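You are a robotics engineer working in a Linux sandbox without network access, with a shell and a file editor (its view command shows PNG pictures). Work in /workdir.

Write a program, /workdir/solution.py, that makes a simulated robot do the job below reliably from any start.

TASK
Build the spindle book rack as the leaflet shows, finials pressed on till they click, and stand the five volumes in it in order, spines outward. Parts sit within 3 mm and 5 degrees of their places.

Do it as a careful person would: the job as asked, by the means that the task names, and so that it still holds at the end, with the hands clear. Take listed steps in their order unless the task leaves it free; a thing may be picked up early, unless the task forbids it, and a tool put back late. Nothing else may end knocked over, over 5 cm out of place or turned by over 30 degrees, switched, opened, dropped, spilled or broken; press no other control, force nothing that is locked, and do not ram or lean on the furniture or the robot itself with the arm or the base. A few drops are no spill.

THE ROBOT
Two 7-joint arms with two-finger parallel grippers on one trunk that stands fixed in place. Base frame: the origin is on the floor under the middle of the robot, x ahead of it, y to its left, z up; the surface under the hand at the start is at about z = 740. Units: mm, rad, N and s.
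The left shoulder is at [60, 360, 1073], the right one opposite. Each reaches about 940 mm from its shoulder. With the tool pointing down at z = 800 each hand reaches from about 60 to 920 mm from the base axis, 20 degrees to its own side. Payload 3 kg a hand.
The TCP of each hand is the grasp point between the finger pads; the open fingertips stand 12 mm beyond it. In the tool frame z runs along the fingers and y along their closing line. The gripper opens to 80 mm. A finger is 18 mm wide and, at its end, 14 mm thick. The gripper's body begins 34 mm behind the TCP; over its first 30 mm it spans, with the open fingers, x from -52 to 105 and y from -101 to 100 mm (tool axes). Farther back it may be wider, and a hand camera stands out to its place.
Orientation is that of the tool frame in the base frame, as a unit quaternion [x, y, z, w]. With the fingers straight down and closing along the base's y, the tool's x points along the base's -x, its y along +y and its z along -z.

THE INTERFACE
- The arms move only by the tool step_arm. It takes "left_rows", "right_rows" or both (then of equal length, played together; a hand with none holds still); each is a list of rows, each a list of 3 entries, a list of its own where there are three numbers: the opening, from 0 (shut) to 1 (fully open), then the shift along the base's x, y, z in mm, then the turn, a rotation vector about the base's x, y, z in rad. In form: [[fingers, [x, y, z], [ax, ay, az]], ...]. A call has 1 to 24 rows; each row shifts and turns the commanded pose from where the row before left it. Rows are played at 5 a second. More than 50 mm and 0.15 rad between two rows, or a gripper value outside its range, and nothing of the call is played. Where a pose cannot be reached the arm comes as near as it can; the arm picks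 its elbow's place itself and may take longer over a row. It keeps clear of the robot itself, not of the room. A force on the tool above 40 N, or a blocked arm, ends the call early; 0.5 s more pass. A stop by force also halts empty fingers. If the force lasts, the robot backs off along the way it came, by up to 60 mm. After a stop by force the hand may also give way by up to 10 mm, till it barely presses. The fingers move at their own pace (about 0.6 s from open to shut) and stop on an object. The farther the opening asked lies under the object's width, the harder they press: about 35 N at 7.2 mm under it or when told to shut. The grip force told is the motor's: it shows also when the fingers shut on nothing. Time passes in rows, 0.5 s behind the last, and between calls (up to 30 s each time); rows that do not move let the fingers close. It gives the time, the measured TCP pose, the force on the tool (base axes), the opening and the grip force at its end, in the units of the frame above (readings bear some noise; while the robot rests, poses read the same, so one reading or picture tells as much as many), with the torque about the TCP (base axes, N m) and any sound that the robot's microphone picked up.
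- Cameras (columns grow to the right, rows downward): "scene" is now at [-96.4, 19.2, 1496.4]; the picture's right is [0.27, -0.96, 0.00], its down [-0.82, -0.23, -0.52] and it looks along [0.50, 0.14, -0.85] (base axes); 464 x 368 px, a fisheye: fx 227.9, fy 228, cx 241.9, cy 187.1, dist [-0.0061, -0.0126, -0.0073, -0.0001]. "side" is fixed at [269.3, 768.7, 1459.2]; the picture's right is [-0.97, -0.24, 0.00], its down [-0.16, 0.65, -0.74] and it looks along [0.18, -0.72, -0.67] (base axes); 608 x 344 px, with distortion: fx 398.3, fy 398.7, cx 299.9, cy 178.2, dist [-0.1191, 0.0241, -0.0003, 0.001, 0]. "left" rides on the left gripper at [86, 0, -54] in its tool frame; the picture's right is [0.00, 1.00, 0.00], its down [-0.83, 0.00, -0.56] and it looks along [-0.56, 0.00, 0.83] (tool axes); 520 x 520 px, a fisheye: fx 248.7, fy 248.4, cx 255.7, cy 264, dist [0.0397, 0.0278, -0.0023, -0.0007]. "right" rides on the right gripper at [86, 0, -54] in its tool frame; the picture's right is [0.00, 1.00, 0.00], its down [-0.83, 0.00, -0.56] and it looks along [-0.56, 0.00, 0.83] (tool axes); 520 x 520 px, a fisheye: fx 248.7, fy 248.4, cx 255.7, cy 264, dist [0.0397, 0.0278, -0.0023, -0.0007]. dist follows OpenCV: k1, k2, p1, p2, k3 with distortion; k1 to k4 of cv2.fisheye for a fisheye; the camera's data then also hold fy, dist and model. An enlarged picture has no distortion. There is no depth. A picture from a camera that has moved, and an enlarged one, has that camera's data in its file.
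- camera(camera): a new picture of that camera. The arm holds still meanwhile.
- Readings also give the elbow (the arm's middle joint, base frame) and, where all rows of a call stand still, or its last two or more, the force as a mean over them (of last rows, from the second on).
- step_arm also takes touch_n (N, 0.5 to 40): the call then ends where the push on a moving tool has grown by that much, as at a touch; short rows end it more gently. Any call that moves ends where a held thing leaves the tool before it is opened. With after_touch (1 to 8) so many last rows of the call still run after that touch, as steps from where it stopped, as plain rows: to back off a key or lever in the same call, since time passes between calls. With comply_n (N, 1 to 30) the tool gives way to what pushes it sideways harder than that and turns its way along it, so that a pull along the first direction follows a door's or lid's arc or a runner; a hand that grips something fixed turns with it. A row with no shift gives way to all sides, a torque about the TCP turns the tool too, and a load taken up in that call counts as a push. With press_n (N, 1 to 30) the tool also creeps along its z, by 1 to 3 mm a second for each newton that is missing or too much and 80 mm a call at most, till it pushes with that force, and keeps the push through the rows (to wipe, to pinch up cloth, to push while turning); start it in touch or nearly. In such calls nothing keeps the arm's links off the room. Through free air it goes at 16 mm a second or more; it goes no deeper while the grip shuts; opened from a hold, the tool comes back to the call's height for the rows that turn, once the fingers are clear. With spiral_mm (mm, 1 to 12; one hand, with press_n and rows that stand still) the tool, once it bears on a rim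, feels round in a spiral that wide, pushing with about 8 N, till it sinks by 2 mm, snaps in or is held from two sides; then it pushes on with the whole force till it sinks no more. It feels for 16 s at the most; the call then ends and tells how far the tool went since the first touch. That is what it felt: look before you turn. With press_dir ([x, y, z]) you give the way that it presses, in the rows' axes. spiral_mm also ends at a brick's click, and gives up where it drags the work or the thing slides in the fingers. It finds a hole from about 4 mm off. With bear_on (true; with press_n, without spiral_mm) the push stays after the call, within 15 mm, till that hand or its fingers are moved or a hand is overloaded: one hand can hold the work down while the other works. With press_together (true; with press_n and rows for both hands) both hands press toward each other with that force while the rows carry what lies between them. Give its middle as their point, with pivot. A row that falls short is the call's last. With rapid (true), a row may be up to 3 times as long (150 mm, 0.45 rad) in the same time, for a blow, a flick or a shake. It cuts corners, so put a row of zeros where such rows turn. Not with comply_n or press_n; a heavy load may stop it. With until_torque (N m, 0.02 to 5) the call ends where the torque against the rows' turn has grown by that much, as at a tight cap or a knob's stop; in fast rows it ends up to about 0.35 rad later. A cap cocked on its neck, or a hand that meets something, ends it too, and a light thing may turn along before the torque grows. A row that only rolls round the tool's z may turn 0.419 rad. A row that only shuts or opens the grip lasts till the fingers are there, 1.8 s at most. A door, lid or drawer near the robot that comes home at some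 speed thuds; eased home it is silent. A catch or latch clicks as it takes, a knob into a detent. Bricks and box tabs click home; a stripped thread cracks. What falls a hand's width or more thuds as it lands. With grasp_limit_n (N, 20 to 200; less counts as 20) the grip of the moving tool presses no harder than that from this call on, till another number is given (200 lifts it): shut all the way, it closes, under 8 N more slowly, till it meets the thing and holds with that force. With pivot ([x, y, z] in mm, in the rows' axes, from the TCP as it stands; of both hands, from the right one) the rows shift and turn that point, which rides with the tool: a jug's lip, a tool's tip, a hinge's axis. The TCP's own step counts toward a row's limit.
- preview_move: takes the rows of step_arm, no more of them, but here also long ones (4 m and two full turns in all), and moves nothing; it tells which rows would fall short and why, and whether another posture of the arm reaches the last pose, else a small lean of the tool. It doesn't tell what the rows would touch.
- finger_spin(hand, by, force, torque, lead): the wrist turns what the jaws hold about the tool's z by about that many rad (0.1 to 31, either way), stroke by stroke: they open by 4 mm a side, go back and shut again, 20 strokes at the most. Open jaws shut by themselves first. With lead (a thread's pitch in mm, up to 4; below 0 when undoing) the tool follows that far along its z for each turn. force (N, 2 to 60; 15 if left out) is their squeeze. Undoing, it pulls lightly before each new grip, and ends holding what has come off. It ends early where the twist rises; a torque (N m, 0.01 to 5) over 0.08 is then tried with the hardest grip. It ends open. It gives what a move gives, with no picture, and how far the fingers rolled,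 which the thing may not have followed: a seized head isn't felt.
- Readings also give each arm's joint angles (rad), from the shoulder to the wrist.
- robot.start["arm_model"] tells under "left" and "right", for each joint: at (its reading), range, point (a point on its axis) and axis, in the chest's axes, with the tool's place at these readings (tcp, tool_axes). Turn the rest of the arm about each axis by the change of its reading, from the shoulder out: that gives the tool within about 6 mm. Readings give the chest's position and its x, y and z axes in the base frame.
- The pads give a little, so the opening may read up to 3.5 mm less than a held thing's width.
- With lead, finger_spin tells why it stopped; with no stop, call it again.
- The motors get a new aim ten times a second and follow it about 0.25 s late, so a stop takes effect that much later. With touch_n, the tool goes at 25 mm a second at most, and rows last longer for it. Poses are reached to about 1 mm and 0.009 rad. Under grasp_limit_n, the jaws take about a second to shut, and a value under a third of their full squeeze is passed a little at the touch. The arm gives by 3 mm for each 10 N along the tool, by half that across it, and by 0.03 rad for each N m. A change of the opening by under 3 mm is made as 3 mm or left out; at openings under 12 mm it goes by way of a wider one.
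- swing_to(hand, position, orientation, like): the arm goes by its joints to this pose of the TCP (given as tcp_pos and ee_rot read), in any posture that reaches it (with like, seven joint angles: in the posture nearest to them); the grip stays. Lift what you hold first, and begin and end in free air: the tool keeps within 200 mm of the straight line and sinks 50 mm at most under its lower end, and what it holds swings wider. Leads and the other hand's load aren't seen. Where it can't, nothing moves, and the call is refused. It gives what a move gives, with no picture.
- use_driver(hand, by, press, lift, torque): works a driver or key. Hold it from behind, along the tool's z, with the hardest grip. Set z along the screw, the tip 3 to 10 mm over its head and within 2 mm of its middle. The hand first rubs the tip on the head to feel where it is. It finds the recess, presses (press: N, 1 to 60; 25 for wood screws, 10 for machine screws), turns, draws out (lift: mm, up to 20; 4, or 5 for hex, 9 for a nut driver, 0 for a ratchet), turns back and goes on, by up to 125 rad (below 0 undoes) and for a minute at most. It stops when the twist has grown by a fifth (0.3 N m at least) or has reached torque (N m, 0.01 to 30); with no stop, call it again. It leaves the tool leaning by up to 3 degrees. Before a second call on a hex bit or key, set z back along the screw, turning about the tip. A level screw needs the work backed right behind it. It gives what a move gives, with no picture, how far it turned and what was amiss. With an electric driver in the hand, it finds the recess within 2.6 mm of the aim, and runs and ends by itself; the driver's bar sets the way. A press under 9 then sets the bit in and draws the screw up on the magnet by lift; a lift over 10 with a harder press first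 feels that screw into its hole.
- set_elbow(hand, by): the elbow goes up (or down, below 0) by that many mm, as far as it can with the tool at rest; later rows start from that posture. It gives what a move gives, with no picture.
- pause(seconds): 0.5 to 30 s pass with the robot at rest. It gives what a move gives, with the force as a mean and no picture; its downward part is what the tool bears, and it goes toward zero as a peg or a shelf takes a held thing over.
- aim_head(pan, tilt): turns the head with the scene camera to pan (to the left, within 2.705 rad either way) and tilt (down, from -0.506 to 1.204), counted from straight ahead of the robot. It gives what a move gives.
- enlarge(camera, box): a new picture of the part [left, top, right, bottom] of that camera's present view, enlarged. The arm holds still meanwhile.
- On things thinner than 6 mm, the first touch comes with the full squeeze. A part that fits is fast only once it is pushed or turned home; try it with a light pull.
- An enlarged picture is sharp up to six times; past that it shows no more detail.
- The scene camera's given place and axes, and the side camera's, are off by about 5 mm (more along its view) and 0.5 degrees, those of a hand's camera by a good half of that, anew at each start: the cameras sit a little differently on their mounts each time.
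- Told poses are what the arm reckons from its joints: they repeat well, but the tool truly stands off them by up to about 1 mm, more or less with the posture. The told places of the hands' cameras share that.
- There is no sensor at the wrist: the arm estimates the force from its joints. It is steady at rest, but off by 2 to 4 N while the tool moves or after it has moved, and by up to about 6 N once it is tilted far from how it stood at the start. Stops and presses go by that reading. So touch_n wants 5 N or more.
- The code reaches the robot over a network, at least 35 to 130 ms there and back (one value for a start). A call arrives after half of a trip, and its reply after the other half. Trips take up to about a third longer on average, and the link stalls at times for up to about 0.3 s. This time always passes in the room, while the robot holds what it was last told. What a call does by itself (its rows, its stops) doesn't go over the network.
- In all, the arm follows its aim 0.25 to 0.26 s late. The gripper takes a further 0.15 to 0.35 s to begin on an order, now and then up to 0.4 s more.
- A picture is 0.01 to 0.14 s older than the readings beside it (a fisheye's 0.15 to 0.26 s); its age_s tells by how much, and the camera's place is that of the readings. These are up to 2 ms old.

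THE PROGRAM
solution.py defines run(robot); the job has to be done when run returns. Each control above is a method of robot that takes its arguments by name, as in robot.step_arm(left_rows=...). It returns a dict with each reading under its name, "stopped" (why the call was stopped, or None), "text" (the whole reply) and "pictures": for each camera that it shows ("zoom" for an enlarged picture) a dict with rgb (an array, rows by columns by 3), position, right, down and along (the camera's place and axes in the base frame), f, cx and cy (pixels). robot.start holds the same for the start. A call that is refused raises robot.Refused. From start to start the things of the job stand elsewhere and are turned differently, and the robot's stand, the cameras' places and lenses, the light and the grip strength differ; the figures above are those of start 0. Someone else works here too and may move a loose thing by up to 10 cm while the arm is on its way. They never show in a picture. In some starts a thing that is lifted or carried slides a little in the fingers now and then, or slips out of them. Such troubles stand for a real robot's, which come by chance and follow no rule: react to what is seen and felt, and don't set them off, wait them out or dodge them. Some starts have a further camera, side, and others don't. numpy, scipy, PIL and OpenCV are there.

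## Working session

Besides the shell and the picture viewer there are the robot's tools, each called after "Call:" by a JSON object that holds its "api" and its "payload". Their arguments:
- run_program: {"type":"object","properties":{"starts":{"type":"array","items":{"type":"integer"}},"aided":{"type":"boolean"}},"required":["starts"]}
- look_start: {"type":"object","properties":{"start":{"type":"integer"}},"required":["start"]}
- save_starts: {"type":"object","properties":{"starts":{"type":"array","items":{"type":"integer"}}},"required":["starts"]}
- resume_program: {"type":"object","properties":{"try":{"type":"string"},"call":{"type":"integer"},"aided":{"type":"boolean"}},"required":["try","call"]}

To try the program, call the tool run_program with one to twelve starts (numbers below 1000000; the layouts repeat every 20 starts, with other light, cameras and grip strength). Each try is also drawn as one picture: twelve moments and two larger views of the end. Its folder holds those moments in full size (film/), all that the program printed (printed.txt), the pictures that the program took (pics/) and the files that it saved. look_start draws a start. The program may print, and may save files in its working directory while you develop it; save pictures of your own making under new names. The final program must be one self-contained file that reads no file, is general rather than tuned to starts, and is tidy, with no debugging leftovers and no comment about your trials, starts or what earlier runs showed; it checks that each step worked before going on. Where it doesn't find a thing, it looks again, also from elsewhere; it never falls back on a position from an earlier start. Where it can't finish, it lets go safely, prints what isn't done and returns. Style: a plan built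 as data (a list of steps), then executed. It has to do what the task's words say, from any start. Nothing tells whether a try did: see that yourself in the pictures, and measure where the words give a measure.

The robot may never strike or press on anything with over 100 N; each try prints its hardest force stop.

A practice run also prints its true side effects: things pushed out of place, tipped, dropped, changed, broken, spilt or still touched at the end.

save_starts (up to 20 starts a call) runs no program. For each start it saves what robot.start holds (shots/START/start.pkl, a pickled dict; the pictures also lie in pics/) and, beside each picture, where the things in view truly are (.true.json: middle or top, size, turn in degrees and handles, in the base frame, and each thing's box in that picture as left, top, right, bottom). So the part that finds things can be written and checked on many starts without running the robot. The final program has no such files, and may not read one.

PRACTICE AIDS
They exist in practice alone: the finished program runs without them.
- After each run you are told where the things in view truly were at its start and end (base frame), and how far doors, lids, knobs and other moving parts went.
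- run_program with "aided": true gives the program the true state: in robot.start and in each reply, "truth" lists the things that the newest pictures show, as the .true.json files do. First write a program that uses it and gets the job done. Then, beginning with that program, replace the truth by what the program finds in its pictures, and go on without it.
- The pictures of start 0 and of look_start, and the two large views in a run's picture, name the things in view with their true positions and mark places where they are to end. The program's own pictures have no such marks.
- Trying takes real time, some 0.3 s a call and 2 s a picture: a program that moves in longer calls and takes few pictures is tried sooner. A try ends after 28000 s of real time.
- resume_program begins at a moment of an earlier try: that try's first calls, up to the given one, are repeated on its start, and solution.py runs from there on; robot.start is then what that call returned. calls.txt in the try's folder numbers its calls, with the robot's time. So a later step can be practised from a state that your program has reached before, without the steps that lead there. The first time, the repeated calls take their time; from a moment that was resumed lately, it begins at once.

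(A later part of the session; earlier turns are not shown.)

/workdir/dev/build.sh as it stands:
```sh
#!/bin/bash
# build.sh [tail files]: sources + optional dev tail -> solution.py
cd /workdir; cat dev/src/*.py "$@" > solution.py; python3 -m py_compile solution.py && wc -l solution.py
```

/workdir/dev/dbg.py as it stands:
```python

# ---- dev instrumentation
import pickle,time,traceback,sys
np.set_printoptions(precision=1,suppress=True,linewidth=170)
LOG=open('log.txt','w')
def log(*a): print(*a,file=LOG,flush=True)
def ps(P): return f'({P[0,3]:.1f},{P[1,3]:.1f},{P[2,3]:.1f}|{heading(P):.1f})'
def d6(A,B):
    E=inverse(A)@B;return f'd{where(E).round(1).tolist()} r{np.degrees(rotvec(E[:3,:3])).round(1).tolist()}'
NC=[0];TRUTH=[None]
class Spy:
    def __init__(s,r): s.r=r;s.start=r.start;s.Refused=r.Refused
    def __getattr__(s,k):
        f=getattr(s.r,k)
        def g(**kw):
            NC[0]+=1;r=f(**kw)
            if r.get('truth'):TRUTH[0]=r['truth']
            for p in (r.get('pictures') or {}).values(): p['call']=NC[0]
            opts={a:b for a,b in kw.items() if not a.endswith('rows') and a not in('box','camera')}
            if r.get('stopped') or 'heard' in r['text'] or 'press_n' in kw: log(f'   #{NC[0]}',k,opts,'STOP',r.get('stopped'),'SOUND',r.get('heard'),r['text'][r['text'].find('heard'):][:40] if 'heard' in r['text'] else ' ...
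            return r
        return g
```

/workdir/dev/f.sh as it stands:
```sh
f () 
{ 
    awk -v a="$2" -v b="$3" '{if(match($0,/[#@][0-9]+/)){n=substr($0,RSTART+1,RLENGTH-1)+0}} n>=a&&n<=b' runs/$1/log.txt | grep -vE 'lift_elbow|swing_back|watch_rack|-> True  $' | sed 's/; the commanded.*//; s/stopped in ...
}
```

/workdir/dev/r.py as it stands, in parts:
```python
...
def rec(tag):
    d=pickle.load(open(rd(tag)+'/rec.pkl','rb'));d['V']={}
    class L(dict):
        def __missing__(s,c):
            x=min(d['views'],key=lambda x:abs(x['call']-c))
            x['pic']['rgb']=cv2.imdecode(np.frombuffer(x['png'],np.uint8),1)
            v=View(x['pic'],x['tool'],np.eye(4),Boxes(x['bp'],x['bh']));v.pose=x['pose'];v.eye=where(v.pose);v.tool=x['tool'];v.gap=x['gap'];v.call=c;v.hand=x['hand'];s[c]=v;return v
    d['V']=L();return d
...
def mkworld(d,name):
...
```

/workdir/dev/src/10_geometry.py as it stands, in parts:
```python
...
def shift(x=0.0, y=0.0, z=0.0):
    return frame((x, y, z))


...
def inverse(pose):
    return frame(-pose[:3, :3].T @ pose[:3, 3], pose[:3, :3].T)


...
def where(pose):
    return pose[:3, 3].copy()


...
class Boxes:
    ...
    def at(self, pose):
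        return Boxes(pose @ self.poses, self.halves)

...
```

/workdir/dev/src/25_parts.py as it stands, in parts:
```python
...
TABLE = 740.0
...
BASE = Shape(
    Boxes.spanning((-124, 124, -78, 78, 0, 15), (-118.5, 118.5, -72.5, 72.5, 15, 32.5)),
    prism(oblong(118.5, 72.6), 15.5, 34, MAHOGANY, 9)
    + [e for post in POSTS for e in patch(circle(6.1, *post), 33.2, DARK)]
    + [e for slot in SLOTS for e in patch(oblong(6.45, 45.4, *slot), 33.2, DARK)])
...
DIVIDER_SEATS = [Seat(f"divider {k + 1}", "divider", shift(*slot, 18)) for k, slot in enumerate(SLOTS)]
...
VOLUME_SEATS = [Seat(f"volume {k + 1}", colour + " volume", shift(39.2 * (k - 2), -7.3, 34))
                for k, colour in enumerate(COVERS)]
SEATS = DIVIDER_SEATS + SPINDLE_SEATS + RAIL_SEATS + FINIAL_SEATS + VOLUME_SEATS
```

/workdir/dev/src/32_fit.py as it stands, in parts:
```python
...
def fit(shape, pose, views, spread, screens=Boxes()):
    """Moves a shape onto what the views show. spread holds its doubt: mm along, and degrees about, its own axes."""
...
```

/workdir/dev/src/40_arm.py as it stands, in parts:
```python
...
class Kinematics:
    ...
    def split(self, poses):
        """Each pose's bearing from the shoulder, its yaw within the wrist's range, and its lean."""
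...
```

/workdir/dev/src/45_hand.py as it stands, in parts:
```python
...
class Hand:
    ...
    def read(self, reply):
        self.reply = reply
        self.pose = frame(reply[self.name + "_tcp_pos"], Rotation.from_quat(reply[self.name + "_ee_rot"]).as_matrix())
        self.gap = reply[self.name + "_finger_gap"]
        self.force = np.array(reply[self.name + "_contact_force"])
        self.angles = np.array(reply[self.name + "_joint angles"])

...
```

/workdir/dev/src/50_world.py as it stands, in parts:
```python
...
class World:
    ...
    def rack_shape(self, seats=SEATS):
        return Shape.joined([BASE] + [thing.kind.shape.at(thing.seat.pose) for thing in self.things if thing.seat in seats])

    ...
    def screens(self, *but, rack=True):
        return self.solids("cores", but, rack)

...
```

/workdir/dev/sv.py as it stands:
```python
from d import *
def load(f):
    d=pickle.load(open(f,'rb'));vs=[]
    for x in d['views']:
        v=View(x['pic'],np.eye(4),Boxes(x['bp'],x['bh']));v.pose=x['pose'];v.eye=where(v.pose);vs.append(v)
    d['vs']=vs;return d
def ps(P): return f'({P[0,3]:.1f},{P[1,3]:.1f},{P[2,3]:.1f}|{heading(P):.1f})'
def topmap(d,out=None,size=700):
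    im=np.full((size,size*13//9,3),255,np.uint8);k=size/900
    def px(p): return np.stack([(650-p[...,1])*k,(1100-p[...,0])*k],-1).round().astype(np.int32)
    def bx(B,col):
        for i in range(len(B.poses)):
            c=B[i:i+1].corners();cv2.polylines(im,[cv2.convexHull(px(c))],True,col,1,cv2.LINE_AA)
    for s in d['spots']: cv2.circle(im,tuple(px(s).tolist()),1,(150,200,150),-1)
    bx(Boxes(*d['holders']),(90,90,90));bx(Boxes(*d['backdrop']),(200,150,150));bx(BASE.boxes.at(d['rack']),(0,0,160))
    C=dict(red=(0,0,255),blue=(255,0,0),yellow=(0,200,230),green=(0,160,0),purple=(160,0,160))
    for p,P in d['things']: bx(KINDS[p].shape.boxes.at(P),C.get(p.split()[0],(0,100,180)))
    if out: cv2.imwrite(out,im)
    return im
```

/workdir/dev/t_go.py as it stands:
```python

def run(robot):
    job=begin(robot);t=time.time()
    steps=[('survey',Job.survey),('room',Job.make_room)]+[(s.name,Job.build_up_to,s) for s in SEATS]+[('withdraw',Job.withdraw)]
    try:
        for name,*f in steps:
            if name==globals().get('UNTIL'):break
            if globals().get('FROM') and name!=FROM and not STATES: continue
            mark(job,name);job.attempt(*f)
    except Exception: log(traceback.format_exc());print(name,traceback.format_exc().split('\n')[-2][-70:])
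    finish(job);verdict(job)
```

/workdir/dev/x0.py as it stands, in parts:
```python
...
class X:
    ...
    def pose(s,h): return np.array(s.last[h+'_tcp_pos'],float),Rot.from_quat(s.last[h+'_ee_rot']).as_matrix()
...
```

```bash
cd /workdir && cat dev/books.py; dev/py dev/books.py 060; . dev/f.sh; tail -42 runs/060_start313/log.txt | head -24 | cut -c1-170
```

```text
import glob,re,sys,numpy as np
np.set_printoptions(precision=2,suppress=True,linewidth=150)
rows=[]
for f in sorted(sum((glob.glob(f'/workdir/runs/{a}*/log.txt') for a in sys.argv[1:]),[])):
    B={};k=None
    for l in open(f):
        m=re.match(r'#\d+ install volume (\d)',l)
        if m:k=int(m[1])
        if k and ' grasp ' in l:B[k]=dict(d=[],hand='left' in l,way=re.search(r'yaw\S+ lean\S+ \S+',l)[0])
        m=re.search(r'(load|inspect|re_rack) @\d+ s\S+ d\[(\S+), (\S+), (\S+)\] r\[(\S+), (\S+), (\S+)\](?: T\[(\S+), (\S+), (\S+)\])?',l)
        if m and k in B:
            v=[float(x) if x else np.nan for x in m.groups()[1:]]
            if m[1]=='load':B[k]['d'].append(v)
            elif m[1]=='inspect':B[k]['i']=v
            elif 'i' not in B[k] and 'sh' not in B[k]:B[k]['r']=v
        if k in B and ' shelve ' in l:B[k]['sh']=re.search(r'yaw\S+ lean\S+ \S+',l)[0]
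        m=re.match(r'FINAL volume (\d) \[(\S+), (\S+), (\S+)\]',l)
        if m and int(m[1]) in B and abs(float(m[2]))<9:
            b=B[int(m[1])];d=np.array(b['d'])
            rows.append([int(m[1]),b['hand'],float(m[2]),float(m[3]),d[:,1].sum(),d[0,1],d[:,2].sum(),d[:,3].sum(),d[-1,6],b['r'][6],b['i'][0],b['i'][1]])
            if '-v' in sys.argv and np.hypot(*rows[-1][2:4])>2:print(f.split('/')[-2][-3:],np.array(rows[-1]),b['sh'])
a=np.array(rows);print('k hand Fx Fy sumdy dy0 sumdz sumrx Tload Track ix iy',len(a));print('mean',a.mean(0));print('sd  ',a.std(0));print('corr Fy',np.corrcoef(a.T)[3]);print('corr Fx',np.corrcoef(a.T)[2])
for k in range(1,5):print(k,a[a[:,0]==k][:,2:4].mean(0),a[a[:,0]==k][:,2:4].std(0))
print('sd Fy+sumdy',(a[:,3]+a[:,4]).std(),(a[:,3]+a[:,4]).mean(),'Fy-iy',(a[:,3]-a[:,11]).std(),(a[:,3]-a[:,11]).mean(),'Fx-ix',(a[:,2]-a[:,10]).std(),(a[:,2]-a[:,10]).mean())
k hand Fx Fy sumdy dy0 sumdz sumrx Tload Track ix iy 4
mean [ 3.5   1.    0.28  1.15 -0.03  0.05  0.03  0.   -0.02 -0.9  -0.65  0.07]
sd   [1.12 0.   0.52 1.33 0.4  0.11 0.18 0.   0.43 0.29 0.51 0.75]
corr Fy [ 0.42   nan -0.83  1.   -0.53 -0.51  0.63   nan  0.59 -0.9   0.3   0.81]
corr Fx [-0.41   nan  1.   -0.83  0.08 -0.06 -0.42   nan -0.05  0.76  0.26 -0.37]
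1 [nan nan] [nan nan]
2 [0.1 1.7] [0. 0.]
3 [ 0.8 -1. ] [0. 0.]
4 [0.7 1.3] [0. 0.]
sd Fy+sumdy 1.1691342951089922 1.125 Fy-iy 0.8437268515343103 1.0750000000000002 Fx-ix 0.6299801584177076 0.9249999999999999
  inspect @1225 s0.82 d[-0.0, 0.9, -0.3] r[0.2, -0.0, -0.3] T[0.7, -0.2, -0.3] y-1 t0
  -> (-0.0,0.9,-0.3|-0.3)  
#1225 install volume 5
 #1225 grasp purple volume(476.6,398.5,746.0|-89.9) Way[left c3.5 [477.0, 398.0, 882.0] yaw0 lean[0.0, 0.0] rel0.0]
  resting @1231 s0.95 d[0.2, 0.4, -0.1] r[0.0, 0.0, -0.0]
  -> None gap23.9 
 #1235 bring left volume 5
  #1238 watch_rack left
   load @1240 s0.79 d[0.0, 0.1, 0.1] r[-0.0, 0.0, 0.0] T[-0.7, 0.2, -0.2] y0 t0
   re_rack @1240 s0.66 d[0.1, 1.0, -0.1] r[0.0, 0.0, -0.1] T[-1.1, 0.6, 0.8] y0 t0
   -> True  
  -> Way[left c1.7 [543.0, 31.0, 911.0] yaw1 lean[0.0, 0.0] rel1]  
 #1240 aim left volume 5 Way[left c1.7 [543.0, 31.0, 911.0] yaw1 lean[0.0, 0.0] rel1]
  load @1245 s0.72 d[-0.2, 0.0, 0.0] r[-0.0, 0.0, 0.0] T[-0.4, -0.4, -0.4] y-0 t0
  re_rack @1245 s0.49 d[-0.7, -0.8, 0.0] r[0.0, 0.0, -0.1] T[-0.5, -0.1, 0.7] y1 t0
  load @1248 s0.68 d[0.0, 0.1, -0.1] r[-0.0, 0.0, -0.0] T[-0.6, -0.9, -0.2] y-0 t0
  re_rack @1248 s0.51 d[0.2, 0.1, -0.3] r[0.0, 0.0, -0.1] T[-0.7, 0.1, 1.1] y1 t0
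  load @1251 s0.68 d[-0.1, -0.0, 0.0] r[-0.0, 0.0, 0.0] T[-0.0, -0.4, 0.1] y-0 t0
  re_rack @1251 s0.57 d[-0.1, 0.8, -0.2] r[0.0, 0.0, 0.2] T[-1.3, 0.0, 1.0] y0 t0
 #1251 shelve left Way[left c1.7 [543.0, 31.0, 911.0] yaw1 lean[0.0, 0.0] rel1]
  -> True F[1.8, 0.5, -1.1] gap23.9 
 #1257 inspect left volume 5
  re_rack @1259 s0.46 d[0.3, -1.0, -0.3] r[0.0, 0.0, 0.4] T[0.2, 0.3, 1.0] y0 t0
  inspect @1259 s0.76 d[-1.1, 0.5, 0.9] r[-0.5, -0.0, -0.3] T[2.3, 0.8, 0.3] y0 t0
numpy/lib/_function_base_impl.py:3065: RuntimeWarning: invalid value encountered in divide
  c /= stddev[:, None]
numpy/lib/_function_base_impl.py:3066: RuntimeWarning: invalid value encountered in divide
  c /= stddev[None, :]
/workdir/dev/books.py:23: RuntimeWarning: Mean of empty slice.
  for k in range(1,5):print(k,a[a[:,0]==k][:,2:4].mean(0),a[a[:,0]==k][:,2:4].std(0))
numpy/_core/_methods.py:136: RuntimeWarning: invalid value encountered in divide
  ret = um.true_divide(
numpy/_core/_methods.py:222: RuntimeWarning: Degrees of freedom <= 0 for slice
  ret = _var(a, axis=axis, dtype=dtype, out=out, ddof=ddof,
numpy/_core/_methods.py:180: RuntimeWarning: invalid value encountered in divide
  arrmean = um.true_divide(arrmean, div, out=arrmean,
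numpy/_core/_methods.py:211: RuntimeWarning: invalid value encountered in divide
  ret = um.true_divide(
```

```bash
cd /workdir && dev/build.sh && cat > tmp/bk.py <<'E'
from r import *
import re
rows=[]
for f in sorted(glob.glob('/workdir/runs/049*/log.txt')+glob.glob('/workdir/runs/05[06]*/log.txt')):
    tag=f.split('/')[-2];L=open(f).read().split('\n');B={};k=None;F={}
    for l in L:
        m=re.match(r'#\d+ install volume (\d)',l)
        if m:k=int(m[1]);B.setdefault(k,dict(n=0))
        if not k:continue
        m=re.match(r' +#(\d+) (aim|shelve|inspect) (left|right)',l)
        if m:
            B[k][m[2]]=int(m[1]);B[k]['n']+=m[2]=='shelve'
        m=re.match(r'FINAL volume (\d) \[(\S+), (\S+), (\S+)\]',l)
        if m and abs(float(m[2]))<9:F[int(m[1])]=(float(m[2]),float(m[3]))
    if not F:continue
    d=rec(tag)
    for k in F:
        b=B.get(k)
        if not b or b['n']!=1 or 'inspect' not in b:continue
        W,hands=mkworld(d,f'volume {k}');seat=VOLUME_SEATS[k-1]
        cs=[v['call'] for v in d['views'] if b['aim']<=v['call']<=b['shelve']]
        V=[d['V'][c] for c in cs];held=[t for t in W.things if t.part==seat.part][0];W.things.remove(held)
        def meas(views,firm,rack,spread=(2,2,.6,0,0,.8)):
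            about=seat.pose;start=shift(z=TABLE-rack[2,3])@rack@about
            m=fit(W.rack_shape(firm).at(inverse(about)),start,views,spread,W.screens(BASE,*map(W.seated,firm)))
            return m.pose@inverse(about)
        allf=[s for s in SEATS if s not in VOLUME_SEATS]
        R=meas(V[:1],allf,W.rack);R0=R
        for v in V[1:]:R=meas([v],allf,R)
        out=[]
        for P in (meas(V[1:],allf,R0),meas(V,allf,R0),meas(V[-1:],DIVIDER_SEATS,R0),meas(V[1:],DIVIDER_SEATS,R0),meas(V,DIVIDER_SEATS,R0),meas(V,[],R0),meas(V,DIVIDER_SEATS,R0,(2,2,1.2,0,0,.8)),meas(V,DIVIDER_SEATS,R0,(2,2,.2,0,0,.8))):
            out.append(where(inverse(R@seat.pose)@P@seat.pose)[1])
        rows.append([k,*F[k],*out])
a=np.array(rows);np.save('/workdir/tmp/bk.npy',a)
print(len(a),'now',a[:,2].mean().round(2),a[:,2].std().round(2))
for j,n in enumerate('aim3 all4 div1 div3 div4 base4 div4z div4z0'.split()):
    e=a[:,2]+a[:,3+j];print(n,e.mean().round(2),e.std().round(2),np.abs(e).max().round(1),'change sd',a[:,3+j].std().round(2))
E
time dev/py tmp/bk.py
```

```text
2341 solution.py
89 now 0.24 0.92
aim3 0.25 0.93 2.8 change sd 0.19
all4 0.27 0.93 2.8 change sd 0.24
div1 -0.32 1.25 4.1 change sd 0.82
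div3 -0.42 1.24 4.1 change sd 0.78
div4 -0.2 1.07 3.8 change sd 0.52
base4 -0.43 1.04 3.3 change sd 0.49
div4z -0.12 1.07 3.8 change sd 0.54
div4z0 -0.28 1.07 3.9 change sd 0.49
real	1m43.493s
user	1m40.643s
sys	0m1.917s
```

```bash
cd /workdir && dev/build.sh dev/dbg.py dev/t_main.py dev/t_go.py
```

```text
2526 solution.py
```

Call:
{"api": "run_program", "payload": {"starts": [328,329,330,331,332,333,334,335,336,337,338,339], "aided": true}}

```text
start 328: the program ran to its end; ended at 1560 s after 1038 calls; force stops 0; side effects: none; picture: runs/061_start328/film.png
truly, at the start (base frame, mm): rack base middle [720.0, 34.0, 757.0], turned -93.0 degrees; spindle middle [777.0, -172.0, 796.0], turned 0.0 degrees; spindle middle [777.0, -222.0, 796.0], turned 0.0 degrees; spindle middle [777.0, -272.0, 796.0], turned 0.0 degrees; spindle middle [777.0, -322.0, 796.0], turned 0.0 degrees; long rail middle [590.0, 50.0, 747.0], turned -84.0 degrees; short rail middle [522.0, 94.0, 747.0], turned 12.0 degrees; short rail middle [510.0, -310.0, 747.0], turned -8.0 degrees; divider middle [654.0, -151.0, 784.0], turned -87.0 degrees; divider middle [656.0, -199.0, 784.0], turned -87.0 degrees; divider middle [658.0, -247.0, 784.0], turned -87.0 degrees; divider middle [661.0, -295.0, 784.0], turned -87.0 degrees; red volume middle [750.0, 340.0, 817.0], turned -92.0 degrees; blue volume middle [611.0, 244.0, 817.0], turned -92.0 degrees; yellow volume middle [748.0, 274.0, 817.0], turned -92.0 degrees; green volume middle [747.0, 208.0, 817.0], turned -92.0 degrees
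truly, at the end (base frame, mm): rack base middle [692.0, 36.0, 757.0], turned -93.0 degrees; spindle middle [631.0, -62.0, 808.0], turned 11.0 degrees; spindle middle [642.0, 141.0, 808.0], turned 46.0 degrees; spindle middle [743.0, -69.0, 808.0], turned 26.0 degrees; spindle middle [754.0, 135.0, 808.0], turned 56.0 degrees; long rail middle [749.0, 33.0, 839.0], turned -93.0 degrees; short rail middle [699.0, 138.0, 839.0], turned -93.0 degrees; short rail middle [687.0, -66.0, 839.0], turned -93.0 degrees; divider middle [688.0, 96.0, 796.0], turned -93.0 degrees; divider middle [681.0, -23.0, 796.0], turned -93.0 degrees; divider middle [683.0, 17.0, 796.0], turned -93.0 degrees; divider middle [685.0, 56.0, 796.0], turned -93.0 degrees; red volume middle [689.0, 114.0, 845.0], turned -93.0 degrees; blue volume middle [688.0, 76.0, 845.0], turned -93.0 degrees; yellow volume middle [684.0, 37.0, 845.0], turned -94.0 degrees; green volume middle [683.0, -2.0, 845.0], turned -94.0 degrees
off: 0 clicks 4 321 MB

start 329: the program ran to its end; ended at 1448 s after 982 calls; force stops 0; side effects: none; picture: runs/061_start329/film.png
truly, at the start (base frame, mm): rack base middle [543.0, 124.0, 757.0], turned 91.0 degrees; spindle middle [640.0, -100.0, 796.0], turned 1.0 degrees; spindle middle [641.0, -150.0, 796.0], turned 1.0 degrees; spindle middle [642.0, -200.0, 796.0], turned 1.0 degrees; spindle middle [643.0, -250.0, 796.0], turned 1.0 degrees; long rail middle [315.0, 135.0, 747.0], turned -87.0 degrees; short rail middle [409.0, 182.0, 747.0], turned 21.0 degrees; short rail middle [355.0, -95.0, 747.0], turned 94.0 degrees; divider middle [519.0, -58.0, 784.0], turned -88.0 degrees; divider middle [521.0, -106.0, 784.0], turned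 -88.0 degrees; divider middle [523.0, -154.0, 784.0], turned -88.0 degrees; divider middle [524.0, -202.0, 784.0], turned -88.0 degrees; red volume middle [613.0, 431.0, 817.0], turned -90.0 degrees; blue volume middle [477.0, 332.0, 817.0], turned -90.0 degrees; yellow volume middle [613.0, 365.0, 817.0], turned -90.0 degrees; green volume middle [613.0, 299.0, 817.0], turned -90.0 degrees
truly, at the end (base frame, mm): rack base middle [543.0, 124.0, 757.0], turned 91.0 degrees; spindle middle [598.0, 226.0, 808.0], turned -59.0 degrees; spindle middle [602.0, 23.0, 808.0], turned 16.0 degrees; spindle middle [486.0, 224.0, 808.0], turned 46.0 degrees; spindle middle [490.0, 21.0, 808.0], turned 32.0 degrees; long rail middle [488.0, 122.0, 839.0], turned -89.0 degrees; short rail middle [542.0, 225.0, 839.0], turned 91.0 degrees; short rail middle [546.0, 21.0, 839.0], turned 91.0 degrees; divider middle [551.0, 144.0, 796.0], turned -89.0 degrees; divider middle [550.0, 183.0, 796.0], turned -89.0 degrees; divider middle [552.0, 104.0, 796.0], turned -89.0 degrees; divider middle [552.0, 64.0, 796.0], turned -89.0 degrees; red volume middle [553.0, 43.0, 845.0], turned 91.0 degrees; blue volume middle [551.0, 82.0, 845.0], turned 91.0 degrees; yellow volume middle [552.0, 123.0, 845.0], turned 91.0 degrees; green volume middle [551.0, 163.0, 845.0], turned 91.0 degrees
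off: volume 1:[-2.8, -0.6, 0.0]t0 volume 2:[-2.9, 0.7, 0.0]t0 2 clicks 4 314 MB

start 330: the program ran to its end; ended at 1392 s after 938 calls; force stops 0; side effects: none; picture: runs/061_start330/film.png
truly, at the start (base frame, mm): rack base middle [675.0, 58.0, 757.0], turned -94.0 degrees; spindle middle [795.0, -110.0, 796.0], turned 0.0 degrees; spindle middle [795.0, -160.0, 796.0], turned 0.0 degrees; spindle middle [795.0, -210.0, 796.0], turned 0.0 degrees; spindle middle [795.0, -260.0, 796.0], turned 0.0 degrees; long rail middle [477.0, 43.0, 747.0], turned -99.0 degrees; short rail middle [546.0, 137.0, 747.0], turned 12.0 degrees; short rail middle [554.0, -26.0, 747.0], turned 5.0 degrees; divider middle [685.0, -113.0, 784.0], turned -90.0 degrees; divider middle [685.0, -161.0, 784.0], turned -90.0 degrees; divider middle [685.0, -209.0, 784.0], turned -90.0 degrees; divider middle [685.0, -257.0, 784.0], turned -90.0 degrees; red volume middle [763.0, 381.0, 817.0], turned -90.0 degrees; blue volume middle [627.0, 282.0, 817.0], turned -90.0 degrees; yellow volume middle [763.0, 315.0, 817.0], turned -90.0 degrees; green volume middle [763.0, 249.0, 817.0], turned -90.0 degrees
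truly, at the end (base frame, mm): rack base middle [675.0, 58.0, 757.0], turned -94.0 degrees; spindle middle [612.0, -40.0, 808.0], turned 11.0 degrees; spindle middle [628.0, 164.0, 808.0], turned 26.0 degrees; spindle middle [723.0, -48.0, 808.0], turned 10.0 degrees; spindle middle [739.0, 155.0, 808.0], turned 28.0 degrees; long rail middle [731.0, 53.0, 839.0], turned -94.0 degrees; short rail middle [668.0, -44.0, 839.0], turned -94.0 degrees; short rail middle [684.0, 160.0, 839.0], turned -95.0 degrees; divider middle [662.0, -1.0, 796.0], turned -94.0 degrees; divider middle [666.0, 39.0, 796.0], turned -94.0 degrees; divider middle [669.0, 78.0, 796.0], turned -94.0 degrees; divider middle [671.0, 117.0, 796.0], turned -94.0 degrees; red volume middle [673.0, 137.0, 845.0], turned -95.0 degrees; blue volume middle [671.0, 98.0, 845.0], turned -94.0 degrees; yellow volume middle [667.0, 58.0, 845.0], turned -94.0 degrees; green volume middle [665.0, 20.0, 845.0], turned -94.0 degrees
off: 0 clicks 4 314 MB

start 331: the program ran to its end; ended at 1418 s after 964 calls; force stops 0; side effects: none; picture: runs/061_start331/film.png
truly, at the start (base frame, mm): rack base middle [766.0, 12.0, 757.0], turned -95.0 degrees; spindle middle [845.0, -160.0, 796.0], turned 0.0 degrees; spindle middle [845.0, -210.0, 796.0], turned 0.0 degrees; spindle middle [845.0, -260.0, 796.0], turned 0.0 degrees; spindle middle [845.0, -310.0, 796.0], turned 0.0 degrees; long rail middle [634.0, -32.0, 747.0], turned -98.0 degrees; short rail middle [569.0, -101.0, 747.0], turned 179.0 degrees; short rail middle [506.0, 39.0, 747.0], turned -175.0 degrees; divider middle [740.0, -169.0, 784.0], turned -86.0 degrees; divider middle [744.0, -216.0, 784.0],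 turned -86.0 degrees; divider middle [747.0, -264.0, 784.0], turned -86.0 degrees; divider middle [750.0, -312.0, 784.0], turned -86.0 degrees; red volume middle [813.0, 331.0, 817.0], turned -90.0 degrees; blue volume middle [677.0, 232.0, 817.0], turned -90.0 degrees; yellow volume middle [813.0, 265.0, 817.0], turned -90.0 degrees; green volume middle [813.0, 199.0, 817.0], turned -90.0 degrees
truly, at the end (base frame, mm): rack base middle [735.0, 15.0, 757.0], turned -95.0 degrees; spindle middle [671.0, -82.0, 808.0], turned 27.0 degrees; spindle middle [687.0, 121.0, 808.0], turned 26.0 degrees; spindle middle [782.0, -91.0, 808.0], turned 26.0 degrees; spindle middle [799.0, 112.0, 808.0], turned 41.0 degrees; long rail middle [791.0, 11.0, 839.0], turned -95.0 degrees; short rail middle [727.0, -86.0, 839.0], turned -95.0 degrees; short rail middle [743.0, 117.0, 839.0], turned -94.0 degrees; divider middle [722.0, -43.0, 796.0], turned -95.0 degrees; divider middle [725.0, -5.0, 796.0], turned -95.0 degrees; divider middle [728.0, 35.0, 796.0], turned -95.0 degrees; divider middle [732.0, 74.0, 796.0], turned -95.0 degrees; red volume middle [733.0, 94.0, 845.0], turned -95.0 degrees; blue volume middle [730.0, 54.0, 845.0], turned -95.0 degrees; yellow volume middle [727.0, 16.0, 845.0], turned -95.0 degrees; green volume middle [723.0, -24.0, 845.0], turned -95.0 degrees
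off: 0 clicks 4 313 MB

start 332: the program ran to its end; ended at 1496 s after 1042 calls; force stops 0; side effects: none; picture: runs/061_start332/film.png
truly, at the start (base frame, mm): rack base middle [655.0, 65.0, 757.0], turned -81.0 degrees; spindle middle [745.0, -110.0, 796.0], turned 0.0 degrees; spindle middle [745.0, -160.0, 796.0], turned 0.0 degrees; spindle middle [745.0, -210.0, 796.0], turned 0.0 degrees; spindle middle [745.0, -260.0, 796.0], turned 0.0 degrees; long rail middle [535.0, 70.0, 747.0], turned -90.0 degrees; short rail middle [462.0, 146.0, 747.0], turned -12.0 degrees; short rail middle [457.0, -17.0, 747.0], turned 145.0 degrees; divider middle [601.0, -158.0, 784.0], turned -72.0 degrees; divider middle [616.0, -204.0, 784.0], turned -72.0 degrees; divider middle [631.0, -250.0, 784.0], turned -72.0 degrees; divider middle [646.0, -295.0, 784.0], turned -72.0 degrees; red volume middle [696.0, 397.0, 817.0], turned -88.0 degrees; blue volume middle [564.0, 293.0, 817.0], turned -88.0 degrees; yellow volume middle [698.0, 331.0, 817.0], turned -88.0 degrees; green volume middle [701.0, 265.0, 817.0], turned -88.0 degrees
truly, at the end (base frame, mm): rack base middle [655.0, 65.0, 757.0], turned -81.0 degrees; spindle middle [615.0, -44.0, 808.0], turned 9.0 degrees; spindle middle [584.0, 158.0, 808.0], turned 24.0 degrees; spindle middle [726.0, -27.0, 808.0], turned 9.0 degrees; spindle middle [695.0, 174.0, 808.0], turned 39.0 degrees; long rail middle [710.0, 74.0, 839.0], turned 99.0 degrees; short rail middle [671.0, -36.0, 839.0], turned -81.0 degrees; short rail middle [640.0, 166.0, 839.0], turned -81.0 degrees; divider middle [638.0, 122.0, 796.0], turned -81.0 degrees; divider middle [644.0, 83.0, 796.0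], turned -81.0 degrees; divider middle [650.0, 45.0, 796.0], turned -81.0 degrees; divider middle [656.0, 6.0, 796.0], turned -81.0 degrees; red volume middle [634.0, 142.0, 845.0], turned -81.0 degrees; blue volume middle [641.0, 103.0, 845.0], turned -81.0 degrees; yellow volume middle [647.0, 64.0, 845.0], turned -81.0 degrees; green volume middle [654.0, 25.0, 845.0], turned -81.0 degrees
off: 0 clicks 4 315 MB

start 333: the program ran to its end; ended at 1655 s after 1101 calls; force stops 0; side effects: none; picture: runs/061_start333/film.png
truly, at the start (base frame, mm): rack base middle [577.0, 110.0, 757.0], turned -90.0 degrees; spindle middle [637.0, -81.0, 796.0], turned -4.0 degrees; spindle middle [634.0, -131.0, 796.0], turned -4.0 degrees; spindle middle [630.0, -181.0, 796.0], turned -4.0 degrees; spindle middle [627.0, -231.0, 796.0], turned -4.0 degrees; long rail middle [308.0, 47.0, 747.0], turned -90.0 degrees; short rail middle [435.0, 163.0, 747.0], turned -7.0 degrees; short rail middle [414.0, 28.0, 747.0], turned -116.0 degrees; divider middle [524.0, -73.0, 784.0], turned -90.0 degrees; divider middle [524.0, -121.0, 784.0], turned -90.0 degrees; divider middle [524.0, -169.0, 784.0], turned -90.0 degrees; divider middle [524.0, -217.0, 784.0], turned -90.0 degrees; red volume middle [613.0, 431.0, 817.0], turned -90.0 degrees; blue volume middle [477.0, 332.0, 817.0], turned -90.0 degrees; yellow volume middle [613.0, 365.0, 817.0], turned -90.0 degrees; green volume middle [613.0, 299.0, 817.0], turned -90.0 degrees
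truly, at the end (base frame, mm): rack base middle [550.0, 110.0, 757.0], turned -90.0 degrees; spindle middle [606.0, 212.0, 808.0], turned -45.0 degrees; spindle middle [494.0, 8.0, 808.0], turned 14.0 degrees; spindle middle [493.0, 211.0, 808.0], turned 46.0 degrees; spindle middle [606.0, 8.0, 808.0], turned 15.0 degrees; long rail middle [606.0, 110.0, 839.0], turned -90.0 degrees; short rail middle [551.0, 8.0, 839.0], turned -90.0 degrees; short rail middle [550.0, 212.0, 839.0], turned -90.0 degrees; divider middle [541.0, 169.0, 796.0], turned -90.0 degrees; divider middle [542.0, 51.0, 796.0], turned -90.0 degrees; divider middle [541.0, 90.0, 796.0], turned -90.0 degrees; divider middle [542.0, 130.0, 796.0], turned -90.0 degrees; red volume middle [542.0, 188.0, 845.0], turned -90.0 degrees; blue volume middle [542.0, 150.0, 845.0], turned -90.0 degrees; yellow volume middle [541.0, 110.0, 845.0], turned -90.0 degrees; green volume middle [543.0, 70.0, 845.0], turned -90.0 degrees
off: 0 clicks 4 316 MB

start 334: the program ran to its end; ended at 1460 s after 972 calls; force stops 0; side effects: none; picture: runs/061_start334/film.png
truly, at the start (base frame, mm): rack base middle [573.0, 81.0, 757.0], turned -96.0 degrees; spindle middle [637.0, -129.0, 796.0], turned 2.0 degrees; spindle middle [639.0, -179.0, 796.0], turned 2.0 degrees; spindle middle [640.0, -229.0, 796.0], turned 2.0 degrees; spindle middle [641.0, -279.0, 796.0], turned 2.0 degrees; long rail middle [323.0, 95.0, 747.0], turned -94.0 degrees; short rail middle [401.0, 148.0, 747.0], turned -8.0 degrees; short rail middle [384.0, -250.0, 747.0], turned 73.0 degrees; divider middle [539.0, -121.0, 784.0], turned -91.0 degrees; divider middle [538.0, -169.0, 784.0], turned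 -91.0 degrees; divider middle [537.0, -217.0, 784.0], turned -91.0 degrees; divider middle [536.0, -265.0, 784.0], turned -91.0 degrees; red volume middle [601.0, 401.0, 817.0], turned -90.0 degrees; blue volume middle [465.0, 302.0, 817.0], turned -90.0 degrees; yellow volume middle [601.0, 335.0, 817.0], turned -90.0 degrees; green volume middle [600.0, 269.0, 817.0], turned -90.0 degrees
truly, at the end (base frame, mm): rack base middle [554.0, 83.0, 757.0], turned -96.0 degrees; spindle middle [619.0, 179.0, 808.0], turned -5.0 degrees; spindle middle [488.0, -12.0, 808.0], turned 26.0 degrees; spindle middle [508.0, 190.0, 808.0], turned 40.0 degrees; spindle middle [600.0, -23.0, 808.0], turned 39.0 degrees; long rail middle [610.0, 78.0, 839.0], turned -95.0 degrees; short rail middle [544.0, -17.0, 839.0], turned -96.0 degrees; short rail middle [564.0, 185.0, 839.0], turned -96.0 degrees; divider middle [540.0, 26.0, 796.0], turned -95.0 degrees; divider middle [544.0, 65.0, 796.0], turned -96.0 degrees; divider middle [547.0, 104.0, 796.0], turned -95.0 degrees; divider middle [551.0, 143.0, 796.0], turned -95.0 degrees; red volume middle [554.0, 162.0, 845.0], turned -96.0 degrees; blue volume middle [550.0, 123.0, 845.0], turned -96.0 degrees; yellow volume middle [545.0, 84.0, 845.0], turned -96.0 degrees; green volume middle [541.0, 45.0, 845.0], turned -96.0 degrees
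off: 0 clicks 4 311 MB

start 335: the program ran to its end; ended at 1647 s after 1036 calls; force stops 1, the hardest at 40 N; side effects: none; picture: runs/061_start335/film.png
truly, at the start (base frame, mm): rack base middle [710.0, 170.0, 757.0], turned -90.0 degrees; spindle middle [798.0, 4.0, 796.0], turned -2.0 degrees; spindle middle [796.0, -46.0, 796.0], turned -2.0 degrees; spindle middle [794.0, -96.0, 796.0], turned -2.0 degrees; spindle middle [792.0, -146.0, 796.0], turned -2.0 degrees; long rail middle [811.0, 188.0, 747.0], turned 90.0 degrees; short rail middle [523.0, 296.0, 747.0], turned 13.0 degrees; short rail middle [640.0, -266.0, 747.0], turned -155.0 degrees; divider middle [694.0, 7.0, 784.0], turned -89.0 degrees; divider middle [694.0, -41.0, 784.0], turned -89.0 degrees; divider middle [695.0, -89.0, 784.0], turned -89.0 degrees; divider middle [695.0, -137.0, 784.0], turned -89.0 degrees; red volume middle [763.0, 481.0, 817.0], turned -90.0 degrees; blue volume middle [627.0, 382.0, 817.0], turned -90.0 degrees; yellow volume middle [763.0, 415.0, 817.0], turned -90.0 degrees; green volume middle [763.0, 349.0, 817.0], turned -90.0 degrees
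truly, at the end (base frame, mm): rack base middle [530.0, 168.0, 757.0], turned -89.0 degrees; spindle middle [585.0, 270.0, 808.0], turned 46.0 degrees; spindle middle [475.0, 65.0, 808.0], turned 15.0 degrees; spindle middle [473.0, 269.0, 808.0], turned 47.0 degrees; spindle middle [587.0, 66.0, 808.0], turned 31.0 degrees; long rail middle [586.0, 168.0, 839.0], turned 91.0 degrees; short rail middle [529.0, 270.0, 839.0], turned -89.0 degrees; short rail middle [531.0, 65.0, 839.0], turned -90.0 degrees; divider middle [522.0, 227.0, 796.0], turned -90.0 degrees; divider middle [522.0, 188.0, 796.0], turned -89.0 degrees; divider middle [523.0, 109.0, 796.0], turned -89.0 degrees; divider middle [523.0, 148.0, 796.0], turned -89.0 degrees; red volume middle [521.0, 246.0, 845.0], turned -90.0 degrees; blue volume middle [523.0, 209.0, 845.0], turned -90.0 degrees; yellow volume middle [522.0, 169.0, 845.0], turned -90.0 degrees; green volume middle [523.0, 128.0, 845.0], turned -90.0 degrees
off: 0 clicks 4 310 MB

start 336: the program ran to its end; ended at 1471 s after 996 calls; force stops 0; side effects: none; picture: runs/061_start336/film.png
truly, at the start (base frame, mm): rack base middle [716.0, -31.0, 757.0], turned -89.0 degrees; spindle middle [798.0, -228.0, 796.0], turned -1.0 degrees; spindle middle [798.0, -278.0, 796.0], turned -1.0 degrees; spindle middle [797.0, -328.0, 796.0], turned -1.0 degrees; spindle middle [796.0, -378.0, 796.0], turned -1.0 degrees; long rail middle [586.0, -26.0, 747.0], turned -101.0 degrees; short rail middle [531.0, 197.0, 747.0], turned 167.0 degrees; short rail middle [533.0, -225.0, 747.0], turned -114.0 degrees; divider middle [691.0, -200.0, 784.0], turned -93.0 degrees; divider middle [689.0, -248.0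, 784.0], turned -93.0 degrees; divider middle [686.0, -296.0, 784.0], turned -93.0 degrees; divider middle [684.0, -344.0, 784.0], turned -93.0 degrees; red volume middle [763.0, 281.0, 817.0], turned -90.0 degrees; blue volume middle [627.0, 182.0, 817.0], turned -90.0 degrees; yellow volume middle [763.0, 215.0, 817.0], turned -90.0 degrees; green volume middle [763.0, 149.0, 817.0], turned -90.0 degrees
truly, at the end (base frame, mm): rack base middle [696.0, -32.0, 757.0], turned -89.0 degrees; spindle middle [641.0, -135.0, 808.0], turned 15.0 degrees; spindle middle [638.0, 69.0, 808.0], turned 46.0 degrees; spindle middle [754.0, -133.0, 808.0], turned 16.0 degrees; spindle middle [751.0, 70.0, 808.0], turned 46.0 degrees; long rail middle [752.0, -32.0, 839.0], turned -89.0 degrees; short rail middle [698.0, -135.0, 839.0], turned -89.0 degrees; short rail middle [695.0, 69.0, 839.0], turned -89.0 degrees; divider middle [689.0, -92.0, 796.0], turned -89.0 degrees; divider middle [688.0, -52.0, 796.0], turned -89.0 degrees; divider middle [687.0, -13.0, 796.0], turned -89.0 degrees; divider middle [687.0, 27.0, 796.0], turned -89.0 degrees; red volume middle [687.0, 46.0, 845.0], turned -89.0 degrees; blue volume middle [686.0, 7.0, 845.0], turned -89.0 degrees; yellow volume middle [688.0, -33.0, 845.0], turned -89.0 degrees; green volume middle [688.0, -70.0, 845.0], turned -89.0 degrees
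off: 0 clicks 4 314 MB

start 337: the program ran to its end; ended at 1514 s after 965 calls; force stops 0; side effects: none; picture: runs/061_start337/film.png
truly, at the start (base frame, mm): rack base middle [679.0, 63.0, 757.0], turned -90.0 degrees; spindle middle [711.0, -122.0, 796.0], turned -3.0 degrees; spindle middle [708.0, -172.0, 796.0], turned -3.0 degrees; spindle middle [706.0, -222.0, 796.0], turned -3.0 degrees; spindle middle [703.0, -272.0, 796.0], turned -3.0 degrees; long rail middle [539.0, 77.0, 747.0], turned -84.0 degrees; short rail middle [433.0, 140.0, 747.0], turned 8.0 degrees; short rail middle [460.0, -79.0, 747.0], turned 153.0 degrees; divider middle [573.0, -114.0, 784.0], turned -79.0 degrees; divider middle [582.0, -161.0, 784.0], turned -79.0 degrees; divider middle [591.0, -209.0, 784.0], turned -79.0 degrees; divider middle [600.0, -256.0, 784.0], turned -79.0 degrees; red volume middle [713.0, 381.0, 817.0], turned -90.0 degrees; blue volume middle [577.0, 282.0, 817.0], turned -90.0 degrees; yellow volume middle [713.0, 315.0, 817.0], turned -90.0 degrees; green volume middle [713.0, 249.0, 817.0], turned -90.0 degrees
truly, at the end (base frame, mm): rack base middle [628.0, 58.0, 757.0], turned -87.0 degrees; spindle middle [577.0, -47.0, 808.0], turned 1.0 degrees; spindle middle [567.0, 157.0, 808.0], turned 32.0 degrees; spindle middle [688.0, -42.0, 808.0], turned 17.0 degrees; spindle middle [679.0, 162.0, 808.0], turned 32.0 degrees; long rail middle [684.0, 60.0, 839.0], turned -87.0 degrees; short rail middle [633.0, -44.0, 839.0], turned -87.0 degrees; short rail middle [623.0, 160.0, 839.0], turned -88.0 degrees; divider middle [623.0, -2.0, 796.0], turned -87.0 degrees; divider middle [621.0, 38.0, 796.0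], turned -87.0 degrees; divider middle [619.0, 77.0, 796.0], turned -88.0 degrees; divider middle [617.0, 117.0, 796.0], turned -88.0 degrees; red volume middle [616.0, 137.0, 845.0], turned -88.0 degrees; blue volume middle [619.0, 98.0, 845.0], turned -88.0 degrees; yellow volume middle [619.0, 59.0, 845.0], turned -88.0 degrees; green volume middle [622.0, 18.0, 845.0], turned -87.0 degrees
off: 0 clicks 4 325 MB

start 338: the program ran to its end; ended at 1382 s after 942 calls; force stops 0; side effects: none; picture: runs/061_start338/film.png
truly, at the start (base frame, mm): rack base middle [658.0, 18.0, 757.0], turned -93.0 degrees; spindle middle [745.0, -160.0, 796.0], turned 0.0 degrees; spindle middle [745.0, -210.0, 796.0], turned 0.0 degrees; spindle middle [745.0, -260.0, 796.0], turned 0.0 degrees; spindle middle [745.0, -310.0, 796.0], turned 0.0 degrees; long rail middle [531.0, -61.0, 747.0], turned -95.0 degrees; short rail middle [435.0, 174.0, 747.0], turned -164.0 degrees; short rail middle [475.0, -75.0, 747.0], turned -11.0 degrees; divider middle [649.0, -168.0, 784.0], turned -93.0 degrees; divider middle [647.0, -215.0, 784.0], turned -93.0 degrees; divider middle [644.0, -263.0, 784.0], turned -93.0 degrees; divider middle [642.0, -311.0, 784.0], turned -93.0 degrees; red volume middle [713.0, 331.0, 817.0], turned -90.0 degrees; blue volume middle [577.0, 232.0, 817.0], turned -90.0 degrees; yellow volume middle [713.0, 265.0, 817.0], turned -90.0 degrees; green volume middle [713.0, 199.0, 817.0], turned -90.0 degrees
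truly, at the end (base frame, mm): rack base middle [646.0, 20.0, 757.0], turned -93.0 degrees; spindle middle [585.0, -80.0, 808.0], turned 13.0 degrees; spindle middle [596.0, 124.0, 808.0], turned 43.0 degrees; spindle middle [698.0, -85.0, 808.0], turned 11.0 degrees; spindle middle [707.0, 119.0, 808.0], turned 57.0 degrees; long rail middle [702.0, 17.0, 839.0], turned -93.0 degrees; short rail middle [642.0, -82.0, 839.0], turned -93.0 degrees; short rail middle [652.0, 121.0, 839.0], turned -93.0 degrees; divider middle [635.0, -39.0, 796.0], turned -93.0 degrees; divider middle [637.0, 0.0, 796.0], turned -93.0 degrees; divider middle [639.0, 40.0, 796.0], turned -93.0 degrees; divider middle [641.0, 79.0, 796.0], turned -93.0 degrees; red volume middle [644.0, 98.0, 845.0], turned -93.0 degrees; blue volume middle [642.0, 59.0, 845.0], turned -93.0 degrees; yellow volume middle [638.0, 20.0, 845.0], turned -92.0 degrees; green volume middle [639.0, -21.0, 845.0], turned -93.0 degrees
off: volume 4:[2.1, 3.2, 0.0]t0 1 clicks 4 322 MB

start 339: the program ran to its end; ended at 1765 s after 1158 calls; force stops 0; side effects: none; picture: runs/061_start339/film.png
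truly, at the start (base frame, mm): rack base middle [507.0, 35.0, 757.0], turned -91.0 degrees; spindle middle [595.0, -160.0, 796.0], turned 0.0 degrees; spindle middle [595.0, -210.0, 796.0], turned 0.0 degrees; spindle middle [595.0, -260.0, 796.0], turned 0.0 degrees; spindle middle [595.0, -310.0, 796.0], turned 0.0 degrees; long rail middle [391.0, 30.0, 747.0], turned -87.0 degrees; short rail middle [342.0, 86.0, 747.0], turned -6.0 degrees; short rail middle [302.0, -255.0, 747.0], turned -149.0 degrees; divider middle [454.0, -146.0, 784.0], turned -74.0 degrees; divider middle [467.0, -193.0, 784.0], turned -74.0 degrees; divider middle [480.0, -239.0, 784.0], turned -74.0 degrees; divider middle [493.0, -285.0, 784.0], turned -74.0 degrees; red volume middle [563.0, 331.0, 817.0], turned -90.0 degrees; blue volume middle [427.0, 232.0, 817.0], turned -90.0 degrees; yellow volume middle [563.0, 265.0, 817.0], turned -90.0 degrees; green volume middle [563.0, 199.0, 817.0], turned -90.0 degrees
truly, at the end (base frame, mm): rack base middle [495.0, 35.0, 757.0], turned -90.0 degrees; spindle middle [551.0, 137.0, 808.0], turned -75.0 degrees; spindle middle [438.0, -66.0, 808.0], turned 30.0 degrees; spindle middle [439.0, 138.0, 808.0], turned 45.0 degrees; spindle middle [550.0, -67.0, 808.0], turned 35.0 degrees; long rail middle [551.0, 35.0, 839.0], turned -90.0 degrees; short rail middle [495.0, -67.0, 839.0], turned -91.0 degrees; short rail middle [496.0, 137.0, 839.0], turned -90.0 degrees; divider middle [487.0, 95.0, 796.0], turned -90.0 degrees; divider middle [486.0, 55.0, 796.0], turned -90.0 degrees; divider middle [486.0, -24.0, 796.0], turned -90.0 degrees; divider middle [487.0, 16.0, 796.0], turned -90.0 degrees; red volume middle [487.0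, 115.0, 845.0], turned -90.0 degrees; blue volume middle [488.0, 75.0, 845.0], turned -90.0 degrees; yellow volume middle [487.0, 37.0, 845.0], turned -90.0 degrees; green volume middle [487.0, -4.0, 845.0], turned -91.0 degrees
off: 0 clicks 4 367 MB
```

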